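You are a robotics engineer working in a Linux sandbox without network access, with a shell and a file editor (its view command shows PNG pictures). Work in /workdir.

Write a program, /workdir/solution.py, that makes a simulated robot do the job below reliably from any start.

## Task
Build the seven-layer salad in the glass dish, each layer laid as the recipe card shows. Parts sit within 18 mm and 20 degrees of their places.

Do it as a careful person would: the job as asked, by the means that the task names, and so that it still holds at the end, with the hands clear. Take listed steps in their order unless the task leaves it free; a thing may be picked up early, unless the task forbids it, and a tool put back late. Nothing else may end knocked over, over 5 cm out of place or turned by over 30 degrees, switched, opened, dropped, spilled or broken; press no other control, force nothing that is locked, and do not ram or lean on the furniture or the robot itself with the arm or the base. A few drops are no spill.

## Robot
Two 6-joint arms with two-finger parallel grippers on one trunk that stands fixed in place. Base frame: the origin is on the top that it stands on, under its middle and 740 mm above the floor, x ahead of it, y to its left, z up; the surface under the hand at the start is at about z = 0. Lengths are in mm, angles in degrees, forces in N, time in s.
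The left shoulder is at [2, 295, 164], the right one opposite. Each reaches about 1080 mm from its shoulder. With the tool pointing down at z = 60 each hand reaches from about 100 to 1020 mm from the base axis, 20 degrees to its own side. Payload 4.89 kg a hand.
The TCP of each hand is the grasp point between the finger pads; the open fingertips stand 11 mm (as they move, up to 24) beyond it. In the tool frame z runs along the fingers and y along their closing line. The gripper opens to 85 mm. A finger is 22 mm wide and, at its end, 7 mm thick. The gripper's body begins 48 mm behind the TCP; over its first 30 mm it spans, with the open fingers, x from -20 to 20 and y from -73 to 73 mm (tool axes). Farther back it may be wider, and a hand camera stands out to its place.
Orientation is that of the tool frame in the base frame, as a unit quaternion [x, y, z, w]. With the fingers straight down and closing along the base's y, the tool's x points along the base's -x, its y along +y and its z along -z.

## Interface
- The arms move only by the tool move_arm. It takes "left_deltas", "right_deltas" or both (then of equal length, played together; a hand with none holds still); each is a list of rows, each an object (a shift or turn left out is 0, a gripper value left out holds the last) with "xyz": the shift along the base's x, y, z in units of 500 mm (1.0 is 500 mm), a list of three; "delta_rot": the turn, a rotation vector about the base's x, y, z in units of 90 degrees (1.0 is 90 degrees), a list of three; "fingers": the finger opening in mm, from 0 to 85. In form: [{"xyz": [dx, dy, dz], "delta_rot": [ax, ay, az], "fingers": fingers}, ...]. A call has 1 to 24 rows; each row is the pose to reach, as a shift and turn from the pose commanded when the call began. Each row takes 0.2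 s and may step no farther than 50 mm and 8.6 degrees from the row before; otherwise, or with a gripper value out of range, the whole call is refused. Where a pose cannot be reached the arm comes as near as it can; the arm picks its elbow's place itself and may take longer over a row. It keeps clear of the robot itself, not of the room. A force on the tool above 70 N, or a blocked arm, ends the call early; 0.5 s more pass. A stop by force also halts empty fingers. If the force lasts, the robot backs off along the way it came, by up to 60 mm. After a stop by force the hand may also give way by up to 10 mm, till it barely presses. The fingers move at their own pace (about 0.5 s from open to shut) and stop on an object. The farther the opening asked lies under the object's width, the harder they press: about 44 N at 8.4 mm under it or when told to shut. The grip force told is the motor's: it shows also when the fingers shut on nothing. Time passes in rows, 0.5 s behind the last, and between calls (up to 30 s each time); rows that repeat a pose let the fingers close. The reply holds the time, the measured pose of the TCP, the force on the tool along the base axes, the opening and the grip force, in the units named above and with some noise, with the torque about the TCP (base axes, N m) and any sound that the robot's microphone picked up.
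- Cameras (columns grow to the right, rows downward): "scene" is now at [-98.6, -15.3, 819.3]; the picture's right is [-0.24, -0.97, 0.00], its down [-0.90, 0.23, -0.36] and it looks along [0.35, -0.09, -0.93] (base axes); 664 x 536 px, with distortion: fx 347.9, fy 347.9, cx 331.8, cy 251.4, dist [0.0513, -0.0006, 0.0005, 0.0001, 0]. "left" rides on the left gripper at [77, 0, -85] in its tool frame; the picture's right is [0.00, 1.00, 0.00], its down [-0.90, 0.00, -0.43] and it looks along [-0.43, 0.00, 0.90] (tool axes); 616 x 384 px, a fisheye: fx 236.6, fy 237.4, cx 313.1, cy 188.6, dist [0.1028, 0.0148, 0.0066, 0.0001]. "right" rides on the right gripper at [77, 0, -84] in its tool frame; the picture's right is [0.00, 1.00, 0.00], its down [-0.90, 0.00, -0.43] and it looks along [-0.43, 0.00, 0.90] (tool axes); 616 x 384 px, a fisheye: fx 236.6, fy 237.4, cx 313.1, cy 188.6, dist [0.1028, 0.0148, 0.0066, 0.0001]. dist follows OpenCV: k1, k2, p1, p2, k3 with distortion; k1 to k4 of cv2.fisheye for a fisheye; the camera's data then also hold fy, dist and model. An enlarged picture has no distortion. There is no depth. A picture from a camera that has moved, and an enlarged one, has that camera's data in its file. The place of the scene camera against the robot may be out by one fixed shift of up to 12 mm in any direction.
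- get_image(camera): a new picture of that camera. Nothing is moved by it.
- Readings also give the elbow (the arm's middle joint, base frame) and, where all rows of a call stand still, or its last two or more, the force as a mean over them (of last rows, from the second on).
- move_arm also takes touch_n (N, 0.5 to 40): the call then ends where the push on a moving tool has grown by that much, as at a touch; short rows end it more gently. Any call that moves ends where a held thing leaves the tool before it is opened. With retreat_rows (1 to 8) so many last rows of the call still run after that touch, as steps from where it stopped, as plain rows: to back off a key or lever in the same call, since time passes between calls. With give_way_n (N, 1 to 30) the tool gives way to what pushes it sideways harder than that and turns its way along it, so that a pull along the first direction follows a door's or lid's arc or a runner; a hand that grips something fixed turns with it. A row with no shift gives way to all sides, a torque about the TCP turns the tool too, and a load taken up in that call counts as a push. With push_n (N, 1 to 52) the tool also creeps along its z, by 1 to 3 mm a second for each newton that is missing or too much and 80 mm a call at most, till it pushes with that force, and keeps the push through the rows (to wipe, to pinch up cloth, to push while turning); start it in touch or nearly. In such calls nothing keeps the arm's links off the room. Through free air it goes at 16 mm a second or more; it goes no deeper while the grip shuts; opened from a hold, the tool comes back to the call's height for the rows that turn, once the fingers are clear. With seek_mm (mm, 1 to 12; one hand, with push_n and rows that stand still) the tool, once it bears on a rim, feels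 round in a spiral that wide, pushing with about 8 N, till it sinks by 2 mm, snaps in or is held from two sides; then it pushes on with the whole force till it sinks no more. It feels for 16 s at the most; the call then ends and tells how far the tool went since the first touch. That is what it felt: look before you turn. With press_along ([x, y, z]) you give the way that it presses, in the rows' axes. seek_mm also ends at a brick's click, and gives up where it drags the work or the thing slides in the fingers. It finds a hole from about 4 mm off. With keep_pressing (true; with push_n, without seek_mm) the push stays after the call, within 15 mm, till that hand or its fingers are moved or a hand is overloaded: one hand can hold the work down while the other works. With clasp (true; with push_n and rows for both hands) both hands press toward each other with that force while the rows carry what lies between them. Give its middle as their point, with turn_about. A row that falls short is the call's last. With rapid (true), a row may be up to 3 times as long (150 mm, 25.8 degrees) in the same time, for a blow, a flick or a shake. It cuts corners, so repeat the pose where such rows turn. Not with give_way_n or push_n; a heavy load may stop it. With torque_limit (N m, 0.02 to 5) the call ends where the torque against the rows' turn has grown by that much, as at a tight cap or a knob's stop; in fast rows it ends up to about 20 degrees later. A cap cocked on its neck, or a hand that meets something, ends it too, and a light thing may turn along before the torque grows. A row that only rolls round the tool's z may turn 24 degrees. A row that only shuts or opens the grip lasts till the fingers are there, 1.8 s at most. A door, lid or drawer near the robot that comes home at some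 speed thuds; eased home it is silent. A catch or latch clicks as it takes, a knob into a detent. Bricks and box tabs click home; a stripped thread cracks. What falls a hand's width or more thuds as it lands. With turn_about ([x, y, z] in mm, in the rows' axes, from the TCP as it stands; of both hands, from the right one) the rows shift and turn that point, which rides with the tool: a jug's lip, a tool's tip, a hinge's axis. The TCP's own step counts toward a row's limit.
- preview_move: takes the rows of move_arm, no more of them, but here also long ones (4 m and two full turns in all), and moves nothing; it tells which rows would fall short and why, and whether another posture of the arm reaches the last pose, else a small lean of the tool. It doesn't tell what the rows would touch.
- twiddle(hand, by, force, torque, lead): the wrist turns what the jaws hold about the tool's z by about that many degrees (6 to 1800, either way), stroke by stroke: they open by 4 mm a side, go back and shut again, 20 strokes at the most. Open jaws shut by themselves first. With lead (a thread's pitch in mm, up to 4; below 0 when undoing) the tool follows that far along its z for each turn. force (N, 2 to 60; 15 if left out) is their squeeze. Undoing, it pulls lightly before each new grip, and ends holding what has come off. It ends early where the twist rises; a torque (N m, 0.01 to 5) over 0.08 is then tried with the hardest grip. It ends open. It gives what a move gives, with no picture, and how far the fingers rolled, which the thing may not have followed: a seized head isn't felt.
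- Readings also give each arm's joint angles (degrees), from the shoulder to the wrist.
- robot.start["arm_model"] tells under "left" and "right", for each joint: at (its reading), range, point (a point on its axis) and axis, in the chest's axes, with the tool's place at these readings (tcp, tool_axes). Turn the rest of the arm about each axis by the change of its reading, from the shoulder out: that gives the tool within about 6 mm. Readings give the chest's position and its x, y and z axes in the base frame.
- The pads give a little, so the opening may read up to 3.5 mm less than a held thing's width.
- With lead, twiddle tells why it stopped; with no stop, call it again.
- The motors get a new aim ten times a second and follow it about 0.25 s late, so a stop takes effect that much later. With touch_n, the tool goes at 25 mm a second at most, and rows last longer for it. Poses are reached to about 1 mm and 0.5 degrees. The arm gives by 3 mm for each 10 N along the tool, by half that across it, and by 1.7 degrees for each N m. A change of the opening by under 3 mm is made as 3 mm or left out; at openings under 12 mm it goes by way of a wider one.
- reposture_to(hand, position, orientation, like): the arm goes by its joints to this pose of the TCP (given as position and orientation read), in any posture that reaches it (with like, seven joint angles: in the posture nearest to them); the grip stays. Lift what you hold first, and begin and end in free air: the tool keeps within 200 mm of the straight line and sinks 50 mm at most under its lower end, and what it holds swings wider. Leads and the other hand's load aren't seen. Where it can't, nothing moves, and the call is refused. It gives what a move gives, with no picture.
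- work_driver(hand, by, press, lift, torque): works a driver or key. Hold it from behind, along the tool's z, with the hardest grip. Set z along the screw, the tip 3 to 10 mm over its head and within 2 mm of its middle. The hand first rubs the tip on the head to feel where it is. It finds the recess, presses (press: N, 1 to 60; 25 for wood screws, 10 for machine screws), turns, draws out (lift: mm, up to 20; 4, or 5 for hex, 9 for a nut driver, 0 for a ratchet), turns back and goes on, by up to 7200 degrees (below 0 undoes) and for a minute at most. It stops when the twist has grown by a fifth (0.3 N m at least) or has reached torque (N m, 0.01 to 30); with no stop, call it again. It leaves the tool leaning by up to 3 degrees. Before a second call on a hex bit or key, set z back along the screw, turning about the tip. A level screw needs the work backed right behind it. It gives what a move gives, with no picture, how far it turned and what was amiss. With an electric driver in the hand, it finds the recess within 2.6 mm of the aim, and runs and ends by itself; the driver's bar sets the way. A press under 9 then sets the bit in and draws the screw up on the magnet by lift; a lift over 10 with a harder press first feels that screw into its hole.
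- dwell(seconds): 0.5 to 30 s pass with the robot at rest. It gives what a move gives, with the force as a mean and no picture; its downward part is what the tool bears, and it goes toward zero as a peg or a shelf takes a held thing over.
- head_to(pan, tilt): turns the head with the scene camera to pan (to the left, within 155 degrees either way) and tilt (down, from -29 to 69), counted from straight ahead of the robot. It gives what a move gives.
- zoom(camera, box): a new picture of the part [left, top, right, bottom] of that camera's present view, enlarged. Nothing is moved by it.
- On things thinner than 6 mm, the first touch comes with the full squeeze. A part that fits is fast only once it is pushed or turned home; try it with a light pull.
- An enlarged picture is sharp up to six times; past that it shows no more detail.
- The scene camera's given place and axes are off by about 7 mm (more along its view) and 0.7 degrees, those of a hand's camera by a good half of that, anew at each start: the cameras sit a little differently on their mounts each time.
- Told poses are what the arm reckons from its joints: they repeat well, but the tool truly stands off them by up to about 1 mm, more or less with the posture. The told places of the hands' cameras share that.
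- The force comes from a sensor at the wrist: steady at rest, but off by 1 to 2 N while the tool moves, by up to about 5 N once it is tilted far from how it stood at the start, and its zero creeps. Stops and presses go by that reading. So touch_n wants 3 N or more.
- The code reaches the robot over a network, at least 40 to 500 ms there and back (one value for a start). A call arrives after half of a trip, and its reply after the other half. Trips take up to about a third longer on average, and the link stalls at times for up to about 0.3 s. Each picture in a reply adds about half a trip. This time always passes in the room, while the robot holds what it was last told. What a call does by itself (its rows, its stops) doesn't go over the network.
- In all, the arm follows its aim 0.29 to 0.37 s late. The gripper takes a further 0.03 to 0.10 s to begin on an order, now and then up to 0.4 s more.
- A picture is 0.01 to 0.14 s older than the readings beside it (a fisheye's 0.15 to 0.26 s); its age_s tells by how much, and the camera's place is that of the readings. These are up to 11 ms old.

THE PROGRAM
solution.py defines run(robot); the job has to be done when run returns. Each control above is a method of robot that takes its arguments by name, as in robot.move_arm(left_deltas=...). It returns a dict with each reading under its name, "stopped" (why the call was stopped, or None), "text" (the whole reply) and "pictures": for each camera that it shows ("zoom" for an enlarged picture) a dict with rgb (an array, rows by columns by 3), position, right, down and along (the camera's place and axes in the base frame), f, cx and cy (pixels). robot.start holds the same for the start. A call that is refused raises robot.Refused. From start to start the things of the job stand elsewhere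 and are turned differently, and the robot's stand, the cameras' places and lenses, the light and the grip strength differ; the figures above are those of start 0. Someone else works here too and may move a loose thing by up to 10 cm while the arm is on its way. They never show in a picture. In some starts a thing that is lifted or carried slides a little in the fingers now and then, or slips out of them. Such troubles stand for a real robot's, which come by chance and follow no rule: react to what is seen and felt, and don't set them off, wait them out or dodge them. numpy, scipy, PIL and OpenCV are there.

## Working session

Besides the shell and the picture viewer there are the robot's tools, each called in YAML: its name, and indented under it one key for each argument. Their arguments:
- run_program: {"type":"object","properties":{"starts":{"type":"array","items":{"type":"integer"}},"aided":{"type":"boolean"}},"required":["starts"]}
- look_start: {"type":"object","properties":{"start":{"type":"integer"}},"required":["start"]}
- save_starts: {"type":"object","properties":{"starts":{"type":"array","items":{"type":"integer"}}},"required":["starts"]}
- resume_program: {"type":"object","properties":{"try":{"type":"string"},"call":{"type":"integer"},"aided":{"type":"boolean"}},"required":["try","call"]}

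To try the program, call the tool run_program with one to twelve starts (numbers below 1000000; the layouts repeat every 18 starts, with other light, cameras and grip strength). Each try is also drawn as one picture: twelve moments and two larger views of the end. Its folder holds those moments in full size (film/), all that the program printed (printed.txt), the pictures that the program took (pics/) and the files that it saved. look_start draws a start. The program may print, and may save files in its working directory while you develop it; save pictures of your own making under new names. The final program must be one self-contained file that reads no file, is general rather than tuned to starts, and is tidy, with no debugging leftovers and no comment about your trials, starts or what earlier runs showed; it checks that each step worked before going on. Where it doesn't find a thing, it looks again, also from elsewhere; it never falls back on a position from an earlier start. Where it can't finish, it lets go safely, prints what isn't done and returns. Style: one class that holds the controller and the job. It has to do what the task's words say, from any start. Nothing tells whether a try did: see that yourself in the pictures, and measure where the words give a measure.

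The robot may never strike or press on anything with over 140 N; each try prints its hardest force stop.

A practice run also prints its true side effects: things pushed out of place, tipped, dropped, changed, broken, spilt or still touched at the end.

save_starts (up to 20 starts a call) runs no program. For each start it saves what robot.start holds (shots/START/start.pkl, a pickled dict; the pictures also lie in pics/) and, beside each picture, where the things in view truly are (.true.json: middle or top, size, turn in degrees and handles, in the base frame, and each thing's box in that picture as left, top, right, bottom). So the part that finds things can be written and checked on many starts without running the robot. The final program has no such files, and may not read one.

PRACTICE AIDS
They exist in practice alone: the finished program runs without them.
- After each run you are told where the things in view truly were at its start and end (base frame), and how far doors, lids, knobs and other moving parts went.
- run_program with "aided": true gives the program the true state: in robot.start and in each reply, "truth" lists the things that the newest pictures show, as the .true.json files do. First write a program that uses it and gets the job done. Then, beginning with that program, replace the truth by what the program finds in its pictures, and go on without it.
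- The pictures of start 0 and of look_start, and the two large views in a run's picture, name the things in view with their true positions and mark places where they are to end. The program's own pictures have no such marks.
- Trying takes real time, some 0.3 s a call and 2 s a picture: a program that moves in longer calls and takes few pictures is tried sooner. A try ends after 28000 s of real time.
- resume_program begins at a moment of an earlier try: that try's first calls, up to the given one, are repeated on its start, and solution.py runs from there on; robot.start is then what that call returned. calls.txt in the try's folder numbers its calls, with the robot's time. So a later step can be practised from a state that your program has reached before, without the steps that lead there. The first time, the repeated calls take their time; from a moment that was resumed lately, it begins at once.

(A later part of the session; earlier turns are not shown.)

```bash
cd /workdir; cat src/10_head.py; diff tmp/src_043/30_job.py src/30_job.py
```

```text
"""Builds the seven-layer salad in the glass dish, as the recipe card shows it.

A pose is (x, y, z, yaw, pitch, roll) in mm and degrees. A piece's x axis is its
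long way. A hand's frame has z against the fingers, y along their closing line
and the camera on its -x side, so that a pose with no turn points straight down.
"""
from functools import cache
from itertools import product
from types import SimpleNamespace as Record

import cv2
import numpy as np
from scipy.optimize import least_squares
from scipy.spatial import ConvexHull
from scipy.spatial.transform import Rotation


# ------------------------------------------------------------------ geometry

def at(x=0.0, y=0.0, z=0.0, yaw=0.0, pitch=0.0, roll=0.0):
    return np.array([x, y, z, yaw, pitch, roll], float)


def frame(pose):
    """The 4 x 4 matrix of a pose."""
    matrix = np.eye(4)
    matrix[:3, :3] = Rotation.from_euler("ZYX", pose[3:], degrees=True).as_matrix()
    matrix[:3, 3] = pose[:3]
    return matrix


def pose_of(matrix):
    return np.r_[matrix[:3, 3], Rotation.from_matrix(matrix[:3, :3]).as_euler("ZYX", degrees=True)]


def carry(matrix, points):
    return np.asarray(points, float) @ matrix[:3, :3].T + matrix[:3, 3]


def compose(*poses):
    """Each pose taken in the frame of the one before."""
    return pose_of(np.linalg.multi_dot([np.eye(4), *map(frame, poses)]))


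def inverse(pose):
    return pose_of(np.linalg.inv(frame(pose)))


def upright(pose):
    return pose * (1, 1, 1, 1, 0, 0)


def wrap(angle, period=360):
    return (angle + period / 2) % period - period / 2


def tilt_of(pose):
    return np.degrees(np.arccos(np.clip(frame(pose)[2, 2], -1, 1)))


def apart(one, other):
    """The distance between two poses or points, seen from above."""
    return np.hypot(one[0] - other[0], one[1] - other[1])


def outside(one, other):
    """How far points lie outside of a corner, from how far they lie outside of each of its two faces."""
    return np.hypot(one.clip(0), other.clip(0)) + np.maximum(one, other).clip(max=0)


def path_through(way, step, turn):
    """Poses from the first of `way` through the others, at most `step` mm and `turn` degrees apart."""
    path = []
    for start, end in zip(way, way[1:]):
        yaw, pitch, roll = np.abs(end - start)[3:]
        count = np.ceil(max(np.linalg.norm((end - start)[:3]) / step, np.hypot(yaw + roll, pitch) / turn) - 0.02)
        path += list(np.linspace(start, end, int(count) + 1)[1:])
    return path or [way[-1]]


def turns_along(start, path):
    """The rotation vectors from the start to each pose; they run on past a half turn."""
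    turns, last = [], np.array([0.0, 0.0, 0.0, 1.0])
    for pose in path:
        quaternion = Rotation.from_matrix(frame(pose)[:3, :3] @ frame(start)[:3, :3].T).as_quat()
        last = quaternion * np.copysign(1, quaternion @ last)
        sine = np.linalg.norm(last[:3]) + 1e-12
        turns.append(last[:3] / sine * 2 * np.degrees(np.arctan2(sine, last[3])))
    return turns


def round_about(corners, marks):
    """The points at the shares `marks` of the way round a polygon."""
    ring = np.vstack([corners, corners[:1]]).astype(float)
    run = np.r_[0, np.cumsum(np.linalg.norm(np.diff(ring, axis=0), axis=1))]
    return np.c_[tuple(np.interp(marks * run[-1], run, column) for column in ring.T)]


def rounded(length, width, radius):
    """The corner points of a rectangle with rounded corners."""
    turns = np.radians([quarter * 90 + step * 15 for quarter in range(4) for step in range(7)])
    corners = np.repeat([[1, 1], [-1, 1], [-1, -1], [1, -1]], 7, axis=0)
    return corners * [length / 2 - radius, width / 2 - radius] + radius * np.c_[np.cos(turns), np.sin(turns)]


def mirrored(quarter):
    """A whole outline from its first quarter."""
    half = np.vstack([quarter, np.array(quarter)[::-1] * [-1, 1]])
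    return np.vstack([half, -half])


# ------------------------------------------------------- things and the recipe

def make_kind(name, corners, height, period, tilts, edges, cue, step, hue=(-9, 9), yellow=(-9, 9)):
    """Describes a kind of thing.

    corners: its outline from above, anticlockwise. period: the turn after which it looks the
    same (0 if round). tilts: how far its pitch and roll are likely to vary. edges: the heights
    over its middle of the edge that a camera sees on its far and on its near side. cue: the mix
    of redness, blueness and brightness that is higher on it than beside it, by `step` at a clear
    edge. hue, yellow: the ranges of its colour, against that of the table.
    """
    length, width = np.ptp(corners, axis=0)
    stretch = np.array([1, 3 if length > 5 * width else 1])  # the ends of a slender thing count for more
    before, outline, after = (round_about(corners * stretch, (np.arange(96) + share) / 96) / stretch
                              for share in (0.25, 0.5, 0.75))
    normals = (after - before)[:, ::-1] * [1, -1] / np.linalg.norm(after - before, axis=1, keepdims=True)
    radius = ((length + width) / 2 - np.abs(corners).sum(axis=1).max()) / (2 - np.sqrt(2))
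    face = np.vstack([np.c_[outline * share, np.full(96, edges[0])] for share in (0.25, 0.5, 0.75)])
    return Record(name=name, outline=outline, normals=normals, face=face, length=length, width=width, height=height,
                  radius=min(radius, width / 2), period=period, slack=at(20, 20, 10, 20 if period else 0, *tilts),
                  edges=edges, cue=np.float32(cue), step=step, hue=hue, yellow=yellow)


FLORET = [(30, -4), (29.8, 1.5), (27, 6), (27, 12.5), (23, 18), (17.5, 21), (12, 25.3), (5, 27.4), (-2, 26),
          (-12.5, 25.8), (-17.8, 21.3), (-19.5, 18), (-27.5, 12.5), (-29, 6), (-28.2, 1), (-30, -4),
          (-29.3, -9.5), (-23, -15), (-21.3, -20.8), (-17.5, -23), (-7.8, -19.3), (-7, -27), (6.4, -27.2),
          (7.2, -19.3), (17, -22.7), (22.5, -20), (25, -12.5)]
SLAB = mirrored([(72.2, 0), (70.3, 5), (70.2, 13), (64.5, 21.5), (60, 24.8), (51, 27), (33, 28.6), (0, 28)])
POD = [(x, y + 1.2 - 3 * (x / 35) ** 2) for x, y in mirrored([(35, 0), (33, 3), (28, 5.6), (18, 7.1), (0, 7.5)])]

LETTUCE = make_kind("lettuce", SLAB, 20, period=180, tilts=(8, 8), edges=(10, -7.5),
                    cue=(-2, -1, 0), step=0.25, hue=(-0.42, -0.03), yellow=(0.1, 1.6))
CAULIFLOWER = make_kind("cauliflower", FLORET, 12, period=360, tilts=(8, 8), edges=(6, 6),
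                        cue=(0.5, 0, 1), step=0.2, hue=(-0.2, 0.08), yellow=(-0.3, 0.8))
SHADED_CAULIFLOWER = make_kind("shaded cauliflower", FLORET, 12, period=360, tilts=(8, 8), edges=(6, -6),
                               cue=(1, 0.17, 0), step=0.06)
ONION = make_kind("onion", rounded(57, 57, 28.5), 9, period=0, tilts=(8, 8), edges=(4, -0.5),
                  cue=(1, 0.17, 0), step=0.2, hue=(0.03, 0.6), yellow=(-0.45, 0.28))
CELERY = make_kind("celery", rounded(132, 20.5, 1), 12, period=180, tilts=(5, 0), edges=(0, -4),
                   cue=(-2, -1, 0), step=0.25, hue=(-0.42, -0.12), yellow=(0.28, 1.6))
UPTURNED_CELERY = Record(**{**vars(CELERY), "edges": (6, 6)})
PEA = make_kind("pea pod", POD, 11, period=360, tilts=(5, 0), edges=(0, 0),
                cue=(-1, -0.1, 0), step=0.15, hue=(-1.2, -0.37), yellow=(0.3, 2.4))
CHEDDAR = make_kind("cheddar", rounded(120, 56, 1), 8, period=180, tilts=(8, 8), edges=(4, -4),
                    cue=(1.5, -1, 0), step=0.4, hue=(-0.03, 0.35), yellow=(0.3, 2.4))
BACON = make_kind("bacon", rounded(124, 20.5, 1), 8, period=180, tilts=(5, 8), edges=(0, 0),
                  cue=(1, 0.4, 0), step=0.22, hue=(0.24, 1.3), yellow=(-0.1, 1.3))
DISH = make_kind("dish", rounded(182, 112, 19), 80, period=180, tilts=(0, 0), edges=(40, 40),
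                 cue=(-2, 0, -1), step=0.1)
BOARD = make_kind("board", rounded(280, 230, 12), 12, period=180, tilts=(0, 0), edges=(6, 6),
                  cue=(-1, -0.17, 0), step=0.08, hue=(-0.3, -0.1), yellow=(-0.1, 0.4))
CARD = make_kind("card", rounded(305, 420, 1), 2, period=360, tilts=(2, 0), edges=(0, 0),
                 cue=(0, 0, 1), step=0.25, hue=(-0.12, 0.08), yellow=(-0.2, 0.4))

# The layers from the bottom up, with the poses of their pieces in the dish's frame.
RECIPE = [(LETTUCE, [at(z=-24)]),
          (CAULIFLOWER, [at(x=-36, z=-8), at(x=36, z=-8)]),
          (ONION, [at(x=-36, z=2.5), at(x=36, z=2.5)]),
          (CELERY, [at(y=-18, z=13), at(y=18, z=13)]),
          (PEA, [at(x=x, z=24.5, yaw=90) for x in (-42, 42, 0)]),
          (CHEDDAR, [at(z=34)]),
          (BACON, [at(y=-18, z=42), at(y=18, z=42)])]


def turn_off(kind, pose, slot):
    """How far a piece is turned from its slot; a pod does for its slot with either end ahead."""
    return wrap(pose[3] - slot[3], 180 if kind is PEA else kind.period) if kind.period else 0


def without(things, *others):
    return [thing for thing in things if not any(thing is other for other in others)]


def shell(kind, pose, margin=0.0):
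    """Points round a thing's top and bottom face, `margin` mm outside of it."""
    ring = kind.outline + margin * kind.normals
    return carry(frame(pose), np.vstack([np.c_[ring, np.full(96, side * kind.height / 2)] for side in (1, -1)]))


def distance(thing, points, wider=0):
    """How far the points lie outside of a thing, taken `wider` by some mm, or of the room under it."""
    kind, local = thing.kind, carry(np.linalg.inv(frame(thing.pose)), points)
    side = outside(*(np.abs(local[:, :2]) - [kind.length / 2, kind.width / 2] + kind.radius).T) - kind.radius
    top = local[:, 2] - kind.height / 2
    if kind is DISH:
        side -= 0.08 * top.clip(max=0)
        return np.minimum(outside(np.abs(side + 2.5) - 2.5 - wider, top), outside(side, top + 74))
    return outside(side - wider, top) - (15 if kind is CARD else 0)


def floor_under(points, things):
    """The height of the table, or of what lies on it, under each point."""
    heights = np.zeros(len(points))
    for thing in things:
        matrix = frame(thing.pose)
        lid, normal = carry(matrix, (0, 0, -34 if thing.kind is DISH else thing.kind.height / 2)), matrix[:3, 2]
        top = lid[2] - (points[:, :2] - lid[:2]) @ normal[:2] / normal[2]
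        heights = np.maximum(heights, top * (distance(thing, np.c_[points[:, :2], top - 0.5]) < 0))
    return heights


def dropped(kind, pose, things):
    """Where a piece comes to lie if it falls flat from `pose`."""
    flat = pose * (1, 1, 0, 1, 0, 0)
    return flat + at(z=np.percentile(floor_under(carry(frame(flat), kind.face), things), 70) + kind.height / 2)


def rests(kind, pose, things):
    """The poses in which a piece can rest about there, flat or leaning on an edge."""
    own = np.vstack([kind.outline * share for share in np.linspace(0.05, 0.98, 16)])
    under = carry(frame(pose), np.c_[own, np.full(len(own), -kind.height / 2)])
    floor = np.c_[under[:, :2] - pose[:2], floor_under(under, things)]
    facets = ConvexHull(np.vstack([floor, (0, 0, -99)]), qhull_options="QJ").equations
    facets = facets[facets[:, 2] > 0.7]
    planes = -facets[:, [0, 1, 3]] / facets[:, 2:3]
    weights = [(0, 0, 1), (3, 0, 1), (-3, 0, 1), (0, 3, 1), (0, -3, 1)]  # where its weight may bear
    for slope_x, slope_y, height in np.unique(planes[(planes @ np.transpose(weights)).argmin(axis=0)].round(2), axis=0):
        x, y, z = frame(at(yaw=-pose[3]))[:3, :3] @ (-slope_x, -slope_y, 1)
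        stretch = np.linalg.norm((x, y, z))
        tilts = np.degrees([np.arctan(x), -np.arcsin(y / stretch)])
        yield at(*pose[:2], height + stretch * kind.height / 2, pose[3], *tilts)


def clearance(points, things, wider=0):
    """How near the points come to the table or to one of the things, 30 mm at the most."""
    low, high = points.min(axis=0) - 30, points.max(axis=0) + 30
    near = [thing for thing in things if np.linalg.norm(thing.pose[:3] - thing.pose[:3].clip(low, high))
            < np.hypot(thing.kind.length, thing.kind.width) / 2 + thing.kind.height / 2]
    return min([30, points[:, 2].min()] + [distance(thing, points, wider).min() for thing in near])


# ----------------------------------------------------------------- the robot

SIDES = {"left": 1, "right": -1}
TOOL_AXES = np.diag([-1.0, 1.0, -1.0])  # the tool's axes in the hand's frame
CAMERA = np.array([-77.0, 0.0, 85.0])  # the camera's place in the hand's frame


def finger_reach(opening):
    """How far the fingertips stand beyond the TCP: they swing down as they close."""
    return np.sqrt(57.5 ** 2 - (opening / 2 - 5.5) ** 2) - 33


@cache
def hand_parts(opening):
    """Points on the fingers' parts and the palm, then on the camera and the wrist, in the hand's frame."""
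    def prism(back, front, corners, count):
        ring = np.vstack([corners, round_about(corners, np.arange(count) / count)])
        return np.vstack([np.c_[np.full(len(ring), x), ring] for x in np.linspace(back, front, 4)])

    tip, knuckle = np.array([opening / 2, -finger_reach(opening)]), (63 + opening / 14, 62 + opening / 4)
    finger = [prism(-11, 11, tip + [(0, 0), (7.5, 0), (7.5, 38), (0, 38)], 14),
              prism(-14, 14, tip + [(2, 38), (7, 19), (12, 24), (13, 37), (30, 49), (30, 57), (2, 52)], 18),
              prism(-20, 20, np.array([tip + (2, 44), tip + (31, 54), knuckle, (13, 82)]), 24)]
    box = np.array([(-1, 0), (1, 0), (1, 1), (-1, 1)])
    return [*finger, *(part * [1, -1, 1] for part in finger), prism(-30, 30, box * (43, 75) + (0, 57), 24),
            prism(-110, -40, box * (28, 55) + (0, 66), 20), prism(-48, 48, box * (48, 170) + (0, 130), 16)]


def hand_points(opening):
    return np.vstack(hand_parts(round(opening)))


def from_base(hand, point):
    """The way from an arm's base axis to a point, seen from above."""
    return point[..., :2] - [60, 420 * SIDES[hand]]


def off_bases(points):
    """How near the points come to the axis of either arm's base."""
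    return min(np.linalg.norm(from_base(hand, points), axis=-1).min() for hand in SIDES)


def heading(hand, pose):
    """The hand's yaw at which its last joint stands in the middle of its range."""
    x, y = from_base(hand, carry(frame(pose), (0, 0, 242)))
    return np.degrees(np.arctan2(y, x) + SIDES[hand] * np.arcsin(133 / max(np.hypot(x, y), 140)))


def off_shoulder(hand, pose, points):
    """How near points that ride with the hand come to the arm's shoulder, which swings round as it goes."""
    spots = carry(frame(pose), points)
    ahead, aside = (from_base(hand, spots) @ frame(at(yaw=heading(hand, pose)))[:2, :2]).T
    return outside(np.hypot(ahead, (164 - spots[:, 2]).clip(0)) - 65, np.abs(aside + 75 * SIDES[hand]) - 140).min()


def unwound(hand, pose):
    """The same pose with the yaw that the last joint allows."""
    middle = heading(hand, pose)
    return np.r_[pose[:3], middle + wrap(pose[3] - middle), pose[4:]]


def may_reach(hand, pose):
    """A rough test that spares the robot poses that are plainly out of reach."""
    wrist = carry(frame(pose), (0, 0, 242))
    out = np.linalg.norm(from_base(hand, wrist))
    return (245 < out and np.hypot(out - 110, wrist[2] - 164) < 808 and off_bases(wrist) > 140
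            and abs(wrap(pose[3] - heading(hand, pose))) < 168 and tilt_of(pose) < 55)


def wide_way(hand, start, goal):
    """The poses to go by to keep well away from the arms' bases."""
    return [unwound(hand, np.r_[400, pose[1], 230, pose[3:]]) for pose in (start, goal)]


def detour(hand, start, goal):
    """The wide way, if the straight one would bring the wrist too near an arm's base."""
    way = path_through([unwound(hand, start), unwound(hand, goal)], 40, 20)
    return [] if all(may_reach(hand, pose) for pose in way[:-1]) else wide_way(hand, start, goal)


def lift_from(hand, pose, load):
    """Where to lift a load to: straight up, or outward too if the shoulder is over it. None if it is in the way."""
    outward = from_base(hand, pose) / np.linalg.norm(from_base(hand, pose))
    for out in (0, 60, 120, 180):
        lifted = pose + at(*out * outward, max(40, 135 - pose[2]))
        if all(off_shoulder(hand, on_way, load) > 25 for on_way in np.linspace(pose + at(z=15), lifted, 7)):
            return lifted
    return None
492,500c492,498
<     def slide_goals(self, piece, slot):
<         """Where to slide a piece that the fingers cannot get round: onto its slot, or out into the open."""
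<         kind, things, place = piece.kind, self.obstacles(but=piece), compose(self.dish.pose, slot)
<         if self.in_dish(piece) and abs(piece.pose[2] - place[2]) < 5:
<             yield at(*place[:2], piece.pose[2], piece.pose[3] - np.clip(turn_off(kind, piece.pose, place), -50, 50))
<             return
<         body = shell(kind, piece.pose) + (0, 0, 2)
<         needed = min(clearance(body, things), 1.5) - 0.5
<         for length, angle in product((15, 28, 45, 80, 130), np.radians(piece.pose[3] + np.arange(90, 450, 30))):
---
>     def slides(self, piece):
>         """The poses that a piece can be slid to in a straight line, the nearest first."""
>         kind, things = piece.kind, self.obstacles(but=piece)
>         body, sole = shell(kind, piece.pose + at(z=2)), shell(kind, piece.pose - at(z=2), -2)
>         walls = without(things, *(board for board in self.boards if distance(board, sole).min() < 0))
>         needed = min(clearance(body, walls), 0) - 1
>         for length, angle in product((15, 28, 45, 80, 130, 180), np.radians(piece.pose[3] + np.arange(90, 450, 15))):
503,504c501,502
<             on_table = (apart(goal, place) < apart(piece.pose, place)
<                         or any(distance(board, goal[None, :3])[0] < 110 for board in self.boards))
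---
>             on_table = (apart(goal, self.dish.pose) < apart(piece.pose, self.dish.pose)
>                         or any(distance(board, goal[None, :3])[0] < 130 for board in self.boards))
506,508c504,524
<             if (on_table and -1 < piece.pose[2] - goal[2] < 7 and clearance(swept, things) > needed
<                     and off_bases(swept) > min(85, off_bases(body) - 1) and self.easy_at(piece, goal, slot)):
<                 yield piece.pose + shift
---
>             if (on_table and abs(piece.pose[2] - goal[2]) < 7 and clearance(swept, walls) > needed
>                     and off_bases(swept) > min(85, off_bases(body) - 1)):
>                 yield goal
> 
>     def slide_goals(self, piece, slot, stuck):
>         """Where to slide a piece that the fingers cannot get round: onto its slot, or out into the open.
> 
>         If it is stuck otherwise, any way will do that leads off from the dish.
>         """
>         kind, place = piece.kind, compose(self.dish.pose, slot)
>         if self.in_dish(piece) and abs(piece.pose[2] - place[2]) < 5:
>             yield at(*place[:2], piece.pose[2], piece.pose[3] - np.clip(turn_off(kind, piece.pose, place), -50, 50))
>             return
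> 
>         def room(pose):
>             return distance(self.dish, shell(kind, pose)).clip(max=70).mean()
> 
>         yield from (goal for goal in self.slides(piece) if self.easy_at(piece, goal, slot))
>         if stuck:
>             goals = sorted(self.slides(piece), key=room, reverse=True)
>             yield from (goal for goal in goals if room(goal) > room(piece.pose) + 2)
518c534
<     def slide(self, piece, slot):
---
>     def slide(self, piece, slot, stuck=False):
521,522c537,538
<         for goal in self.slide_goals(piece, slot):
<             for pitch, share, aside, turn in product((0, 35, -35), (0.35, 0.1), (0, -6, 6), (90, 270, 0, 180)):
---
>         for goal in self.slide_goals(piece, slot, stuck):
>             for pitch, share, aside, turn in product((0, 35, -35, 15, -15), (0.35, 0.1), (0, -6, 6, -13, 13), (90, 270, 0, 180)):
758c774
<         if not grip and shifts >= 3 and self.slide(piece, slot):
---
>         if not grip and self.slide(piece, slot, stuck=True):
```

```bash
cd /workdir; sed -n 1,430p src/30_job.py
```

```text
# ------------------------------------------------------------------- the job

class SaladMaker:
    """One arm works while the other is swung back. A step that fails raises RuntimeError."""

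    def __init__(self, robot):
        self.robot = robot
        self.readings = dict(robot.start)
        self.hand = None  # the hand that is out over the table
        self.whites = {}  # the tones of the table in each camera
        self.mounts = {}  # how each hand camera sits off its told place
        self.calibrations = dict.fromkeys(SIDES, 0)  # how often that has been tried to find out
        self.scene_shift = at()  # what the scene camera's places lack
        self.dish = Record(kind=DISH, pose=at(280, 0, 40, -45))  # the middle of the search, till it is found
        self.dish_lost = True
        self.card = None
        self.boards, self.loose = [], []
        self.laid = []  # the pieces that are in their places, in the dish's frame
        self.held = None  # the grip on the piece between the fingers, its pose in the hand's frame
        self.unchecked = None  # the piece that has left the fingers and has not been looked for yet
        self.stiffness = 5.0  # the grip's force for each mm that the fingers are kept from closing
        self.searches = 0  # how many there have been since a piece was last taken

    # ---- moving

    def pose(self):
        turn = Rotation.from_quat(self.readings[f"{self.hand}_orientation"]).as_matrix() @ TOOL_AXES
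        angles = Rotation.from_matrix(turn).as_euler("ZYX", degrees=True)
        return unwound(self.hand, np.r_[self.readings[f"{self.hand}_position"], angles])

    def opening(self):
        return self.readings[f"{self.hand}_width"]

    def rows(self, path, **more):
        """The poses of a path as the rows of a call for the working hand."""
        now = self.pose()
        return {f"{self.hand}_deltas": [
            {"xyz": ((pose - now)[:3] / 500).tolist(), "delta_rot": (turn / 90).tolist(), **more}
            for pose, turn in zip(path, turns_along(now, path))]}

    def move(self, *way, step=45, feel=False, **more):
        """Moves through the poses. With `feel` it ends at a touch, and tells whether it met none."""
        path = path_through([self.pose(), *(unwound(self.hand, pose) for pose in way)], step, 8.2)
        path.append(path[-1])
        guard = {"touch_n": 4} if feel else {}
        for first in range(0, len(path), 21):
            part = path_through([self.pose(), path[first]], 45, 8.4) + path[first + 1:first + 21]
            self.readings.update(self.robot.move_arm(**self.rows(part, **more), **guard))
            self.check_load()
            if self.readings["stopped"]:
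                if feel:
                    return False
                raise RuntimeError(self.readings["stopped"])
            if np.linalg.norm((self.pose() - part[-1])[:3]) > 8:
                raise RuntimeError(f"the {self.hand} arm fell short")
        return True

    def set_fingers(self, opening):
        rows = self.rows([self.pose()] * 2, fingers=float(np.clip(opening, 0, 85)))
        self.readings.update(self.robot.move_arm(**rows))

    def presses(self, least):
        """Whether the fingers press with that force; the reading is noisy, so a low one is taken again."""
        force = f"{self.hand}_finger_force"
        for _ in range(2):
            if self.readings[force] < least:
                self.readings[force] = self.robot.dwell(seconds=0.5)[force]
        return self.readings[force] >= least

    def check_load(self):
        if self.held and not self.presses(0.45):
            raise RuntimeError(f"the {self.give_up_load().kind.name} slipped out")

    def give_up_load(self):
        """Takes the held piece to lie under the hand from now on."""
        piece = self.held.piece
        piece.pose = dropped(piece.kind, compose(self.pose(), self.held.pose), without(self.obstacles(), self.card))
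        self.loose.append(piece)
        self.held, self.unchecked = None, piece
        return piece

    def obstacles(self, but=None):
        laid = [Record(kind=piece.kind, pose=compose(self.dish.pose, piece.pose)) for piece in self.laid]
        return without([self.dish, self.card, *self.boards, *self.loose, *laid], None, but)

    def reaches(self, *way):
        """Asks the robot whether the arm can go through these poses."""
        path = path_through([self.pose(), *(unwound(self.hand, pose) for pose in way)], 500, 60)
        return "every row is in reach" in self.robot.preview_move(**self.rows(path[:24]))["text"]

    def route(self, goal, *beyond):
        """A free way to the goal that the arm can go and then go on from, or None."""
        start, goal, things = self.pose(), unwound(self.hand, goal), self.obstacles()
        load = [shell(self.held.kind, self.held.pose - at(z=sag)) for sag in (0, 25) if self.held]  # it may hang askew
        points = np.vstack([hand_points(self.opening()), *load])

        def leeway(poses):
            return np.min([(clearance(carry(frame(pose), points), things),
                            off_shoulder(self.hand, pose, load[0]) if load else np.inf) for pose in poses], axis=0)

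        needed = np.minimum((15, 40), leeway([start, goal]) - 2)
        over_start, over_goal = (pose + at(z=max(0, 160 - pose[2])) for pose in (start, goal))
        by_the_hub = [np.r_[280, 0, 230, pose[3:]] for pose in (start, goal)]
        for way in ([goal], [over_start, *detour(self.hand, over_start, over_goal), over_goal, goal],
                    [over_start, *by_the_hub, over_goal, goal], [*wide_way(self.hand, start, goal), over_goal, goal]):
            if all(leeway(path_through([start, *way], 20, 10)) >= needed) and self.reaches(*way, *beyond):
                return way
        return None

    def travel(self, goal, **more):
        way = self.route(goal)
        if way is None:
            raise RuntimeError(f"the {self.hand} hand has no free way")
        self.move(*way, **more)

    def way_back(self):
        """The poses from the table's front to behind the arm's base."""
        side = SIDES[self.hand]
        return [at(x, y * side, 300, yaw * side) for x, y, yaw in ((200, 170, -45), (0, 160, -85), (-420, 260, -145))]

    def park(self):
        """Swings the working arm back, out of the other's way and the scene camera's view."""
        if self.hand:
            gate, *behind = self.way_back()
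            self.move(*(self.route(gate) or [self.pose() + at(z=100), gate]), *behind)
            self.hand = None

    def use(self, hand):
        if hand != self.hand:
            self.park()
            self.hand = hand
            self.move(*self.way_back()[1::-1], fingers=85.0)

    def clear_table(self):
        """Takes both hands from where they start to behind their bases."""
        for hand, side in SIDES.items():
            self.hand = hand
            self.move(self.pose() + at(z=max(0, 330 - self.pose()[2])), at(380, 280 * side, 330, -15 * side))
        for hand in SIDES:
            self.hand = hand
            self.move(*self.way_back())
        self.hand = None

    # ---- seeing

    def balance(self, camera, views):
        """Takes the table's colour out of the views; it is measured the first time."""
        if camera not in self.whites:
            ground = np.array(list(product(range(0, 600, 10), range(-500, 500, 10), [0])))
            for thing in self.obstacles():
                ground = ground[distance(thing, ground) > 25]
            seen = [(view, project(view, ground)[0]) for view in views]
            shades = np.vstack([sample(view.tones, pixels[None])[0][in_sight(view, pixels)] for view, pixels in seen])
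            lit = shades[shades[:, 2] >= np.percentile(shades[:, 2], 60)]
            self.whites[camera] = np.median(lit, axis=0) * np.float32([1, 1, 0])
        for view in views:
            view.tones -= self.whites[camera]

    def picture(self):
        """The working hand's view, less what its own fingers hide."""
        view = view_of(self.robot.get_image(camera=self.hand)["pictures"][self.hand])
        view.place = view.place @ self.mounts.get(self.hand, np.eye(4))
        for part in hand_parts(round(self.opening()))[:-2]:
            hide(view, carry(frame(self.pose()), part))
        return view

    def look(self):
        view = self.picture()
        self.balance(self.hand, [view])
        return view

    def overview(self):
        """The table from above, joined from enlarged pictures of the scene camera."""
        self.park()
        views = [view_of(self.robot.get_image(camera="scene")["pictures"]["scene"])]
        for spot in product((100, 370), (-350, 0, 350), [0]):
            middle, scale = project(views[0], spot)
            corners = (middle + np.outer([-200, 200], [scale, scale])).clip(0, views[0].clear.shape[::-1])
            reply = self.robot.zoom(camera="scene", box=corners.astype(int).ravel().tolist())
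            views.append(view_of(reply["pictures"]["zoom"]))
        view = merge(views)
        self.balance("scene", [view])
        return view

    def pick_out(self, kind, view, guess, radius, count=1, swing=180):
        """Finds things in an overview and hides them there; they are taken to lie as high as the guess."""
        things, eye = detect(kind, view, guess, radius, count, swing), view.place[:3, 3]
        for thing in things:
            hide(view, shell(kind, thing.pose, 3))
            thing.pose[:3] += (thing.pose[:3] - eye) * (guess[2] - thing.pose[2]) / (thing.pose[2] - eye[2])
            thing.pose += self.scene_shift
        return things

    def survey(self):
        """Finds the card, the boards, the dish and the pieces that are not laid yet."""
        view = self.overview()
        self.card, = self.pick_out(CARD, view, at(560, 0, 133, pitch=-60), 250, swing=25) or [self.card]
        beside_boards = copied(view)
        self.boards = self.pick_out(BOARD, beside_boards, at(250, 0, 6), 560, count=2)
        for dish in self.pick_out(DISH, beside_boards, at(280, 0, 40), 320):
            self.dish.pose, self.dish_lost = self.same_way(dish.pose), False
            hide(view, shell(DISH, self.dish.pose - self.scene_shift, -6))
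        strays = [piece for piece in self.loose if self.in_dish(piece)]
        known, self.loose = self.loose, list(strays)
        for kind, slots in RECIPE:
            count = len(slots) - sum(piece.kind is kind for piece in self.laid + strays)
            for piece in self.pick_out(kind, view, at(250, 0, 9 + kind.height / 2), 640, count) if count > 0 else []:
                same = [old for old in known if old.kind is kind and apart(old.pose, piece.pose) < 30]
                piece.setbacks, piece.upturned = same[0].setbacks if same else [], False
                self.loose.append(piece)

    def sweep(self, kind):
        """Goes over the table with the hands' cameras till the dish or a piece of the kind shows."""
        for hand, side in SIDES.items():
            self.use(hand)
            for x, y in ((120, 100), (400, 120), (400, 420), (300, 640)):
                if not self.stand(at(x + out, y * side, 270, yaw) for out in (0, 60) for yaw in (0, -45 * side)):
                    continue
                view = self.look()
                piece = Record(kind=kind, pose=at(x, y * side, 9 + kind.height / 2), setbacks=[], upturned=False)
                if kind is DISH:
                    for dish in detect(DISH, self.beside_boards(view), at(x, y * side, 40), 260):
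                        if dish.score > 0.55 and abs(dish.pose[2] - 40) < 12:
                            self.dish.pose, self.dish_lost = self.same_way(dish.pose), False
                            return
                elif self.refine(piece, [view], 260) and not self.in_dish(piece):
                    self.loose.append(piece)
                    return

    def search_for(self, kind):
        """Searches with the scene camera and with the hands' cameras by turns."""
        self.searches += 1
        if self.searches % 2:
            self.survey()
        else:
            self.sweep(kind)

    def same_way(self, pose):
        """A pose of the dish, upright on the table and with the same end ahead as it was known."""
        known = self.dish.pose[3]
        return at(*pose[:2], DISH.height / 2, known + wrap(pose[3] - known, 180))

    def in_dish(self, piece):
        x, y, _ = np.abs(carry(np.linalg.inv(frame(self.dish.pose)), piece.pose[:3]))
        return x < DISH.length / 2 and y < DISH.width / 2

    def stand(self, poses):
        """Goes to the first of the poses that is free and in reach; tells whether there was one."""
        points, things = hand_points(self.opening()), self.obstacles()
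        free = (pose for pose in poses
                if may_reach(self.hand, pose) and clearance(carry(frame(pose), points), things) > 18)
        refused = []
        for pose in free:
            if all(np.linalg.norm(pose - other) > 45 for other in refused):
                way = self.route(pose)
                if way:
                    return self.move(*way)
                refused.append(pose)
                if len(refused) > 9:
                    break
        return False

    def look_at(self, thing, aside=0, height=135):
        """A view of the whole thing from above, the camera about `aside` along the thing's y."""
        spots = np.array(list(product(range(-125, 126, 25), range(-125, 126, 25), (height, height + 45))), float)
        outline = shell(thing.kind, at(z=thing.pose[2]))[:96:4]
        options = []
        for turn in range(0, 360, 45):
            axes = frame(at(yaw=turn))[:3, :3]
            eyes = spots + axes @ CAMERA
            ahead, across, down = ((outline - eyes[:, None]) @ axes * (1, 1, -1)).transpose(2, 0, 1)
            lost = ((ahead < -0.25 * down) | (ahead > 0.78 * down) | (np.abs(across) > down)).mean(axis=1)
            swing = abs(unwound(self.hand, at(*thing.pose[:2], height, thing.pose[3] + turn))[3] - self.pose()[3])
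            costs = (900 * lost + 2 * np.abs(eyes[:, 1] - aside) + 150 * np.abs((ahead / down).mean(axis=1) - 0.27)
                     + spots[:, 2] + swing / 3 + 40 * (turn % 180 > 0))
            options += [(cost, *spot, turn) for cost, spot, share in zip(costs, spots, lost) if share < 0.3]
        ground = thing.pose * (1, 1, 0, 1, 0, 0)
        if not self.stand(compose(ground, at(*option[1:])) for option in sorted(options)):
            raise RuntimeError(f"the {self.hand} hand cannot get a view of the {thing.kind.name}")
        return self.look()

    def calibrate(self):
        """Finds the dish and the true place of the hand's camera from views on four sides."""
        side, views = SIDES[self.hand], []
        self.calibrations[self.hand] += 1
        for yaw, pitch, roll in ((45, 0, 0), (-15, 15, 0), (-75, 0, 15), (-135, -15, 0)):
            aim = at(*self.dish.pose[:2], 60, yaw * side, pitch, roll)
            choices = product((120, 170), (0, 20, -20))
            if self.stand(compose(aim + at(yaw=turn), at(x=15, z=rise)) for rise, turn in choices):
                views.append(self.picture())
        if len(views) < 3:
            raise RuntimeError(f"the {self.hand} hand cannot get round the dish")
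        self.balance(self.hand, views)
        found = [self.same_way(dish.pose) for view in views for dish in detect(DISH, view, self.dish.pose, 130, 1, 40)]
        told, pose = views[0].place, np.median(found or [self.dish.pose], axis=0)
        pose = fit(DISH, pose, views, at(20, 20, yaw=10), (8, 5, 3, 2, 1.5), at(2, 2, 2, 0.1, 0.1, 0.1))
        if np.median([support(DISH, pose, view) for view in views]) < 0.5:
            self.dish_lost = True
            raise RuntimeError("the dish is not where it was seen")
        if not self.mounts and apart(pose, self.dish.pose) < 50:
            self.scene_shift = at(*(pose - self.dish.pose)[:2])
            for thing in self.obstacles():
                thing.pose = thing.pose + self.scene_shift
        self.mounts[self.hand] = np.linalg.inv(told) @ views[0].place
        self.dish.pose = pose

    def beside_boards(self, view):
        """The view without the boards, whose corners look much like the dish's."""
        view = copied(view)
        for board in self.boards:
            hide(view, shell(BOARD, board.pose, 5))
        return view

    def track_dish(self, view):
        """Brings the dish's pose up to date; tells whether the view shows it clearly."""
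        pose, nudged = self.dish.pose, fit(DISH, self.dish.pose, [view], at(20, 20, yaw=10), (4, 3, 2))
        score = support(DISH, pose, view, 2.5)
        if support(DISH, nudged, view) > score + 0.06:
            score, pose = support(DISH, nudged, view), nudged
        if score < 0.75:
            for moved in detect(DISH, self.beside_boards(view), pose, 120, swing=45):
                if moved.score > score + 0.15:
                    score, pose = moved.score, self.same_way(moved.pose)
        if score >= 0.63:
            self.dish.pose = pose
        return score >= 0.63

    def find_dish(self, turned):
        """A view of the dish's rim, from aside if a wide piece hides it; the hand is turned as in `turned`."""
        spots = [(0, 105), (0, 155), (80, 120), (-80, 120), (0, 205), (100, 220), (-100, 220), (0, 255)]
        wide = self.held and self.held.kind.length > 100 and self.held.kind.width > 50
        for aside, rise in spots[2 if wide else 0:]:
            known = self.dish.pose
            aim = compose(np.r_[known[:2], 80, turned[3:]], at(37, aside, rise))
            view = self.look() if self.stand([aim]) else self.look_at(self.dish, aside, rise + 85)
            if self.held:
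                self.track_held(view)
            if self.track_dish(view) and apart(known, self.dish.pose) < 15:
                return view
        self.dish_lost = True
        raise RuntimeError("the dish is not where it was seen")

    def track_held(self, view):
        """Brings the pose of the held piece up to date and hides it in the view; tells how well it shows."""
        kind = SHADED_CAULIFLOWER if self.held.kind is CAULIFLOWER else self.held.kind
        hand, own, known = frame(self.pose()), copied(view), self.held.pose
        own.place = np.linalg.inv(hand) @ view.place
        slack, ends = at(8, 1, yaw=10 * (kind is SHADED_CAULIFLOWER)), np.abs(kind.normals[:, 0]) > 0.7

        def merit(pose, band=1.5):
            shown = edge_share(kind, pose, own, band) + edge_share(kind, pose, own, band, ends)
            return shown / 2 - 0.01 * apart(pose, known)

        best = max((fit(kind, known + at(x=shift), [own], slack, (7, 4, 2.5)) for shift in (0, -8, 8)), key=merit)
        if merit(best) > max(0.5, merit(known, 2.5) + 0.12):
            self.held.pose = best
        hide(view, carry(hand, shell(kind, self.held.pose, 3.5)))
        return max(merit(best), merit(known, 2.5))

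    def masked(self, view, piece):
        """The view without the things that could be taken for the piece."""
        view = copied(view)
        for thing in without(self.obstacles(but=piece), self.dish, *self.boards):
            below = thing.kind is not piece.kind and self.in_dish(thing) and self.in_dish(piece)
            same = apart(thing.pose, piece.pose) < 15 and not self.in_dish(thing)
            if not (below or same):
                hide(view, shell(thing.kind, thing.pose))
        return view

    def refine(self, piece, views, radius=0):
        """Fits a piece to the views, and tells whether they show it.

        It is looked for at its last place and, unless it shows clearly there, up to `radius` away.
        """
        kind, views = piece.kind, [self.masked(view, piece) for view in views]
        found = detect(kind, views[-1], upright(piece.pose), 22, swing=180 if kind is CAULIFLOWER else 20)
        score = max([0.38] + [near.score for near in found])
        if radius and score < 0.75:
            farther = detect(kind, views[-1], upright(piece.pose), radius)
            found = [far for far in farther if far.score > score + 0.12] or found
        if not found:
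            return False

        def merit(pose, band=1.0):
            return np.mean([support(kind, pose, view, band) for view in views])

        def freed(pose):
            return fit(kind, pose, views, kind.slack * [1, 1, 1, 1, 2, 2], (8, 5, 3, 2, 1.5))

        turns = range(0, 360, 180 if kind is PEA else 20 if kind is CAULIFLOWER else 360)
        shifts = (0, -10, 10) if kind is BACON else [0]  # its streaks look much like its ends
        free = max((freed(compose(found[0].pose, at(x=shift)) + at(yaw=turn)) for turn in turns for shift in shifts),
                   key=lambda pose: merit(pose, 0.7))
        piece.upturned = kind is CELERY and max(groove(free, view) for view in views) > 0.17
        if piece.upturned:
            kind = UPTURNED_CELERY
            free = freed(free - at(z=6))
        if min(support(kind, free, view) for view in views) < SEEN:
            return False
        lower = [thing for thing in without(self.obstacles(but=piece), self.card) if thing.kind.width > 100
                 or thing.pose[2] < free[2] - 6 or self.in_dish(thing) and thing.kind is not piece.kind]
        borne = max((fit(kind, pose, views, kind.slack * (1, 1, 0, 1, 0, 0)) for pose in rests(kind, free, lower)),
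                    key=merit)
        piece.pose = free if free[2] > 0 and merit(free, 2.2) > merit(borne, 2.2) + 0.17 else borne
        return True

    def inspect(self, piece):
        """Measures a piece and what lies round it from two sides; tells whether it is there."""
        views = [self.look_at(piece, -55)]
        if not self.refine(piece, views, 130):
            return False
        views.append(self.look_at(piece, 55))
        for board in self.boards:
            if distance(board, piece.pose[None, :3])[0] < 120:
                board.pose = fit(BOARD, board.pose, views, at(8, 8, yaw=1.5), (12, 8, 4, 2))
        for other in self.loose:
            if other is not piece and distance(other, piece.pose[None, :3])[0] < 80:
                self.refine(other, views)
        if not self.refine(piece, views):
            raise RuntimeError(f"the two views of the {piece.kind.name} do not agree")
        return True

    # ---- taking and laying

    def grips(self, piece, room, plain):
        """The ways to take a piece that leave `room` mm between the hand and the things, the best first.

        A piece in a steep grip does not go directly to the dish, nor does one that lies upside down.
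```

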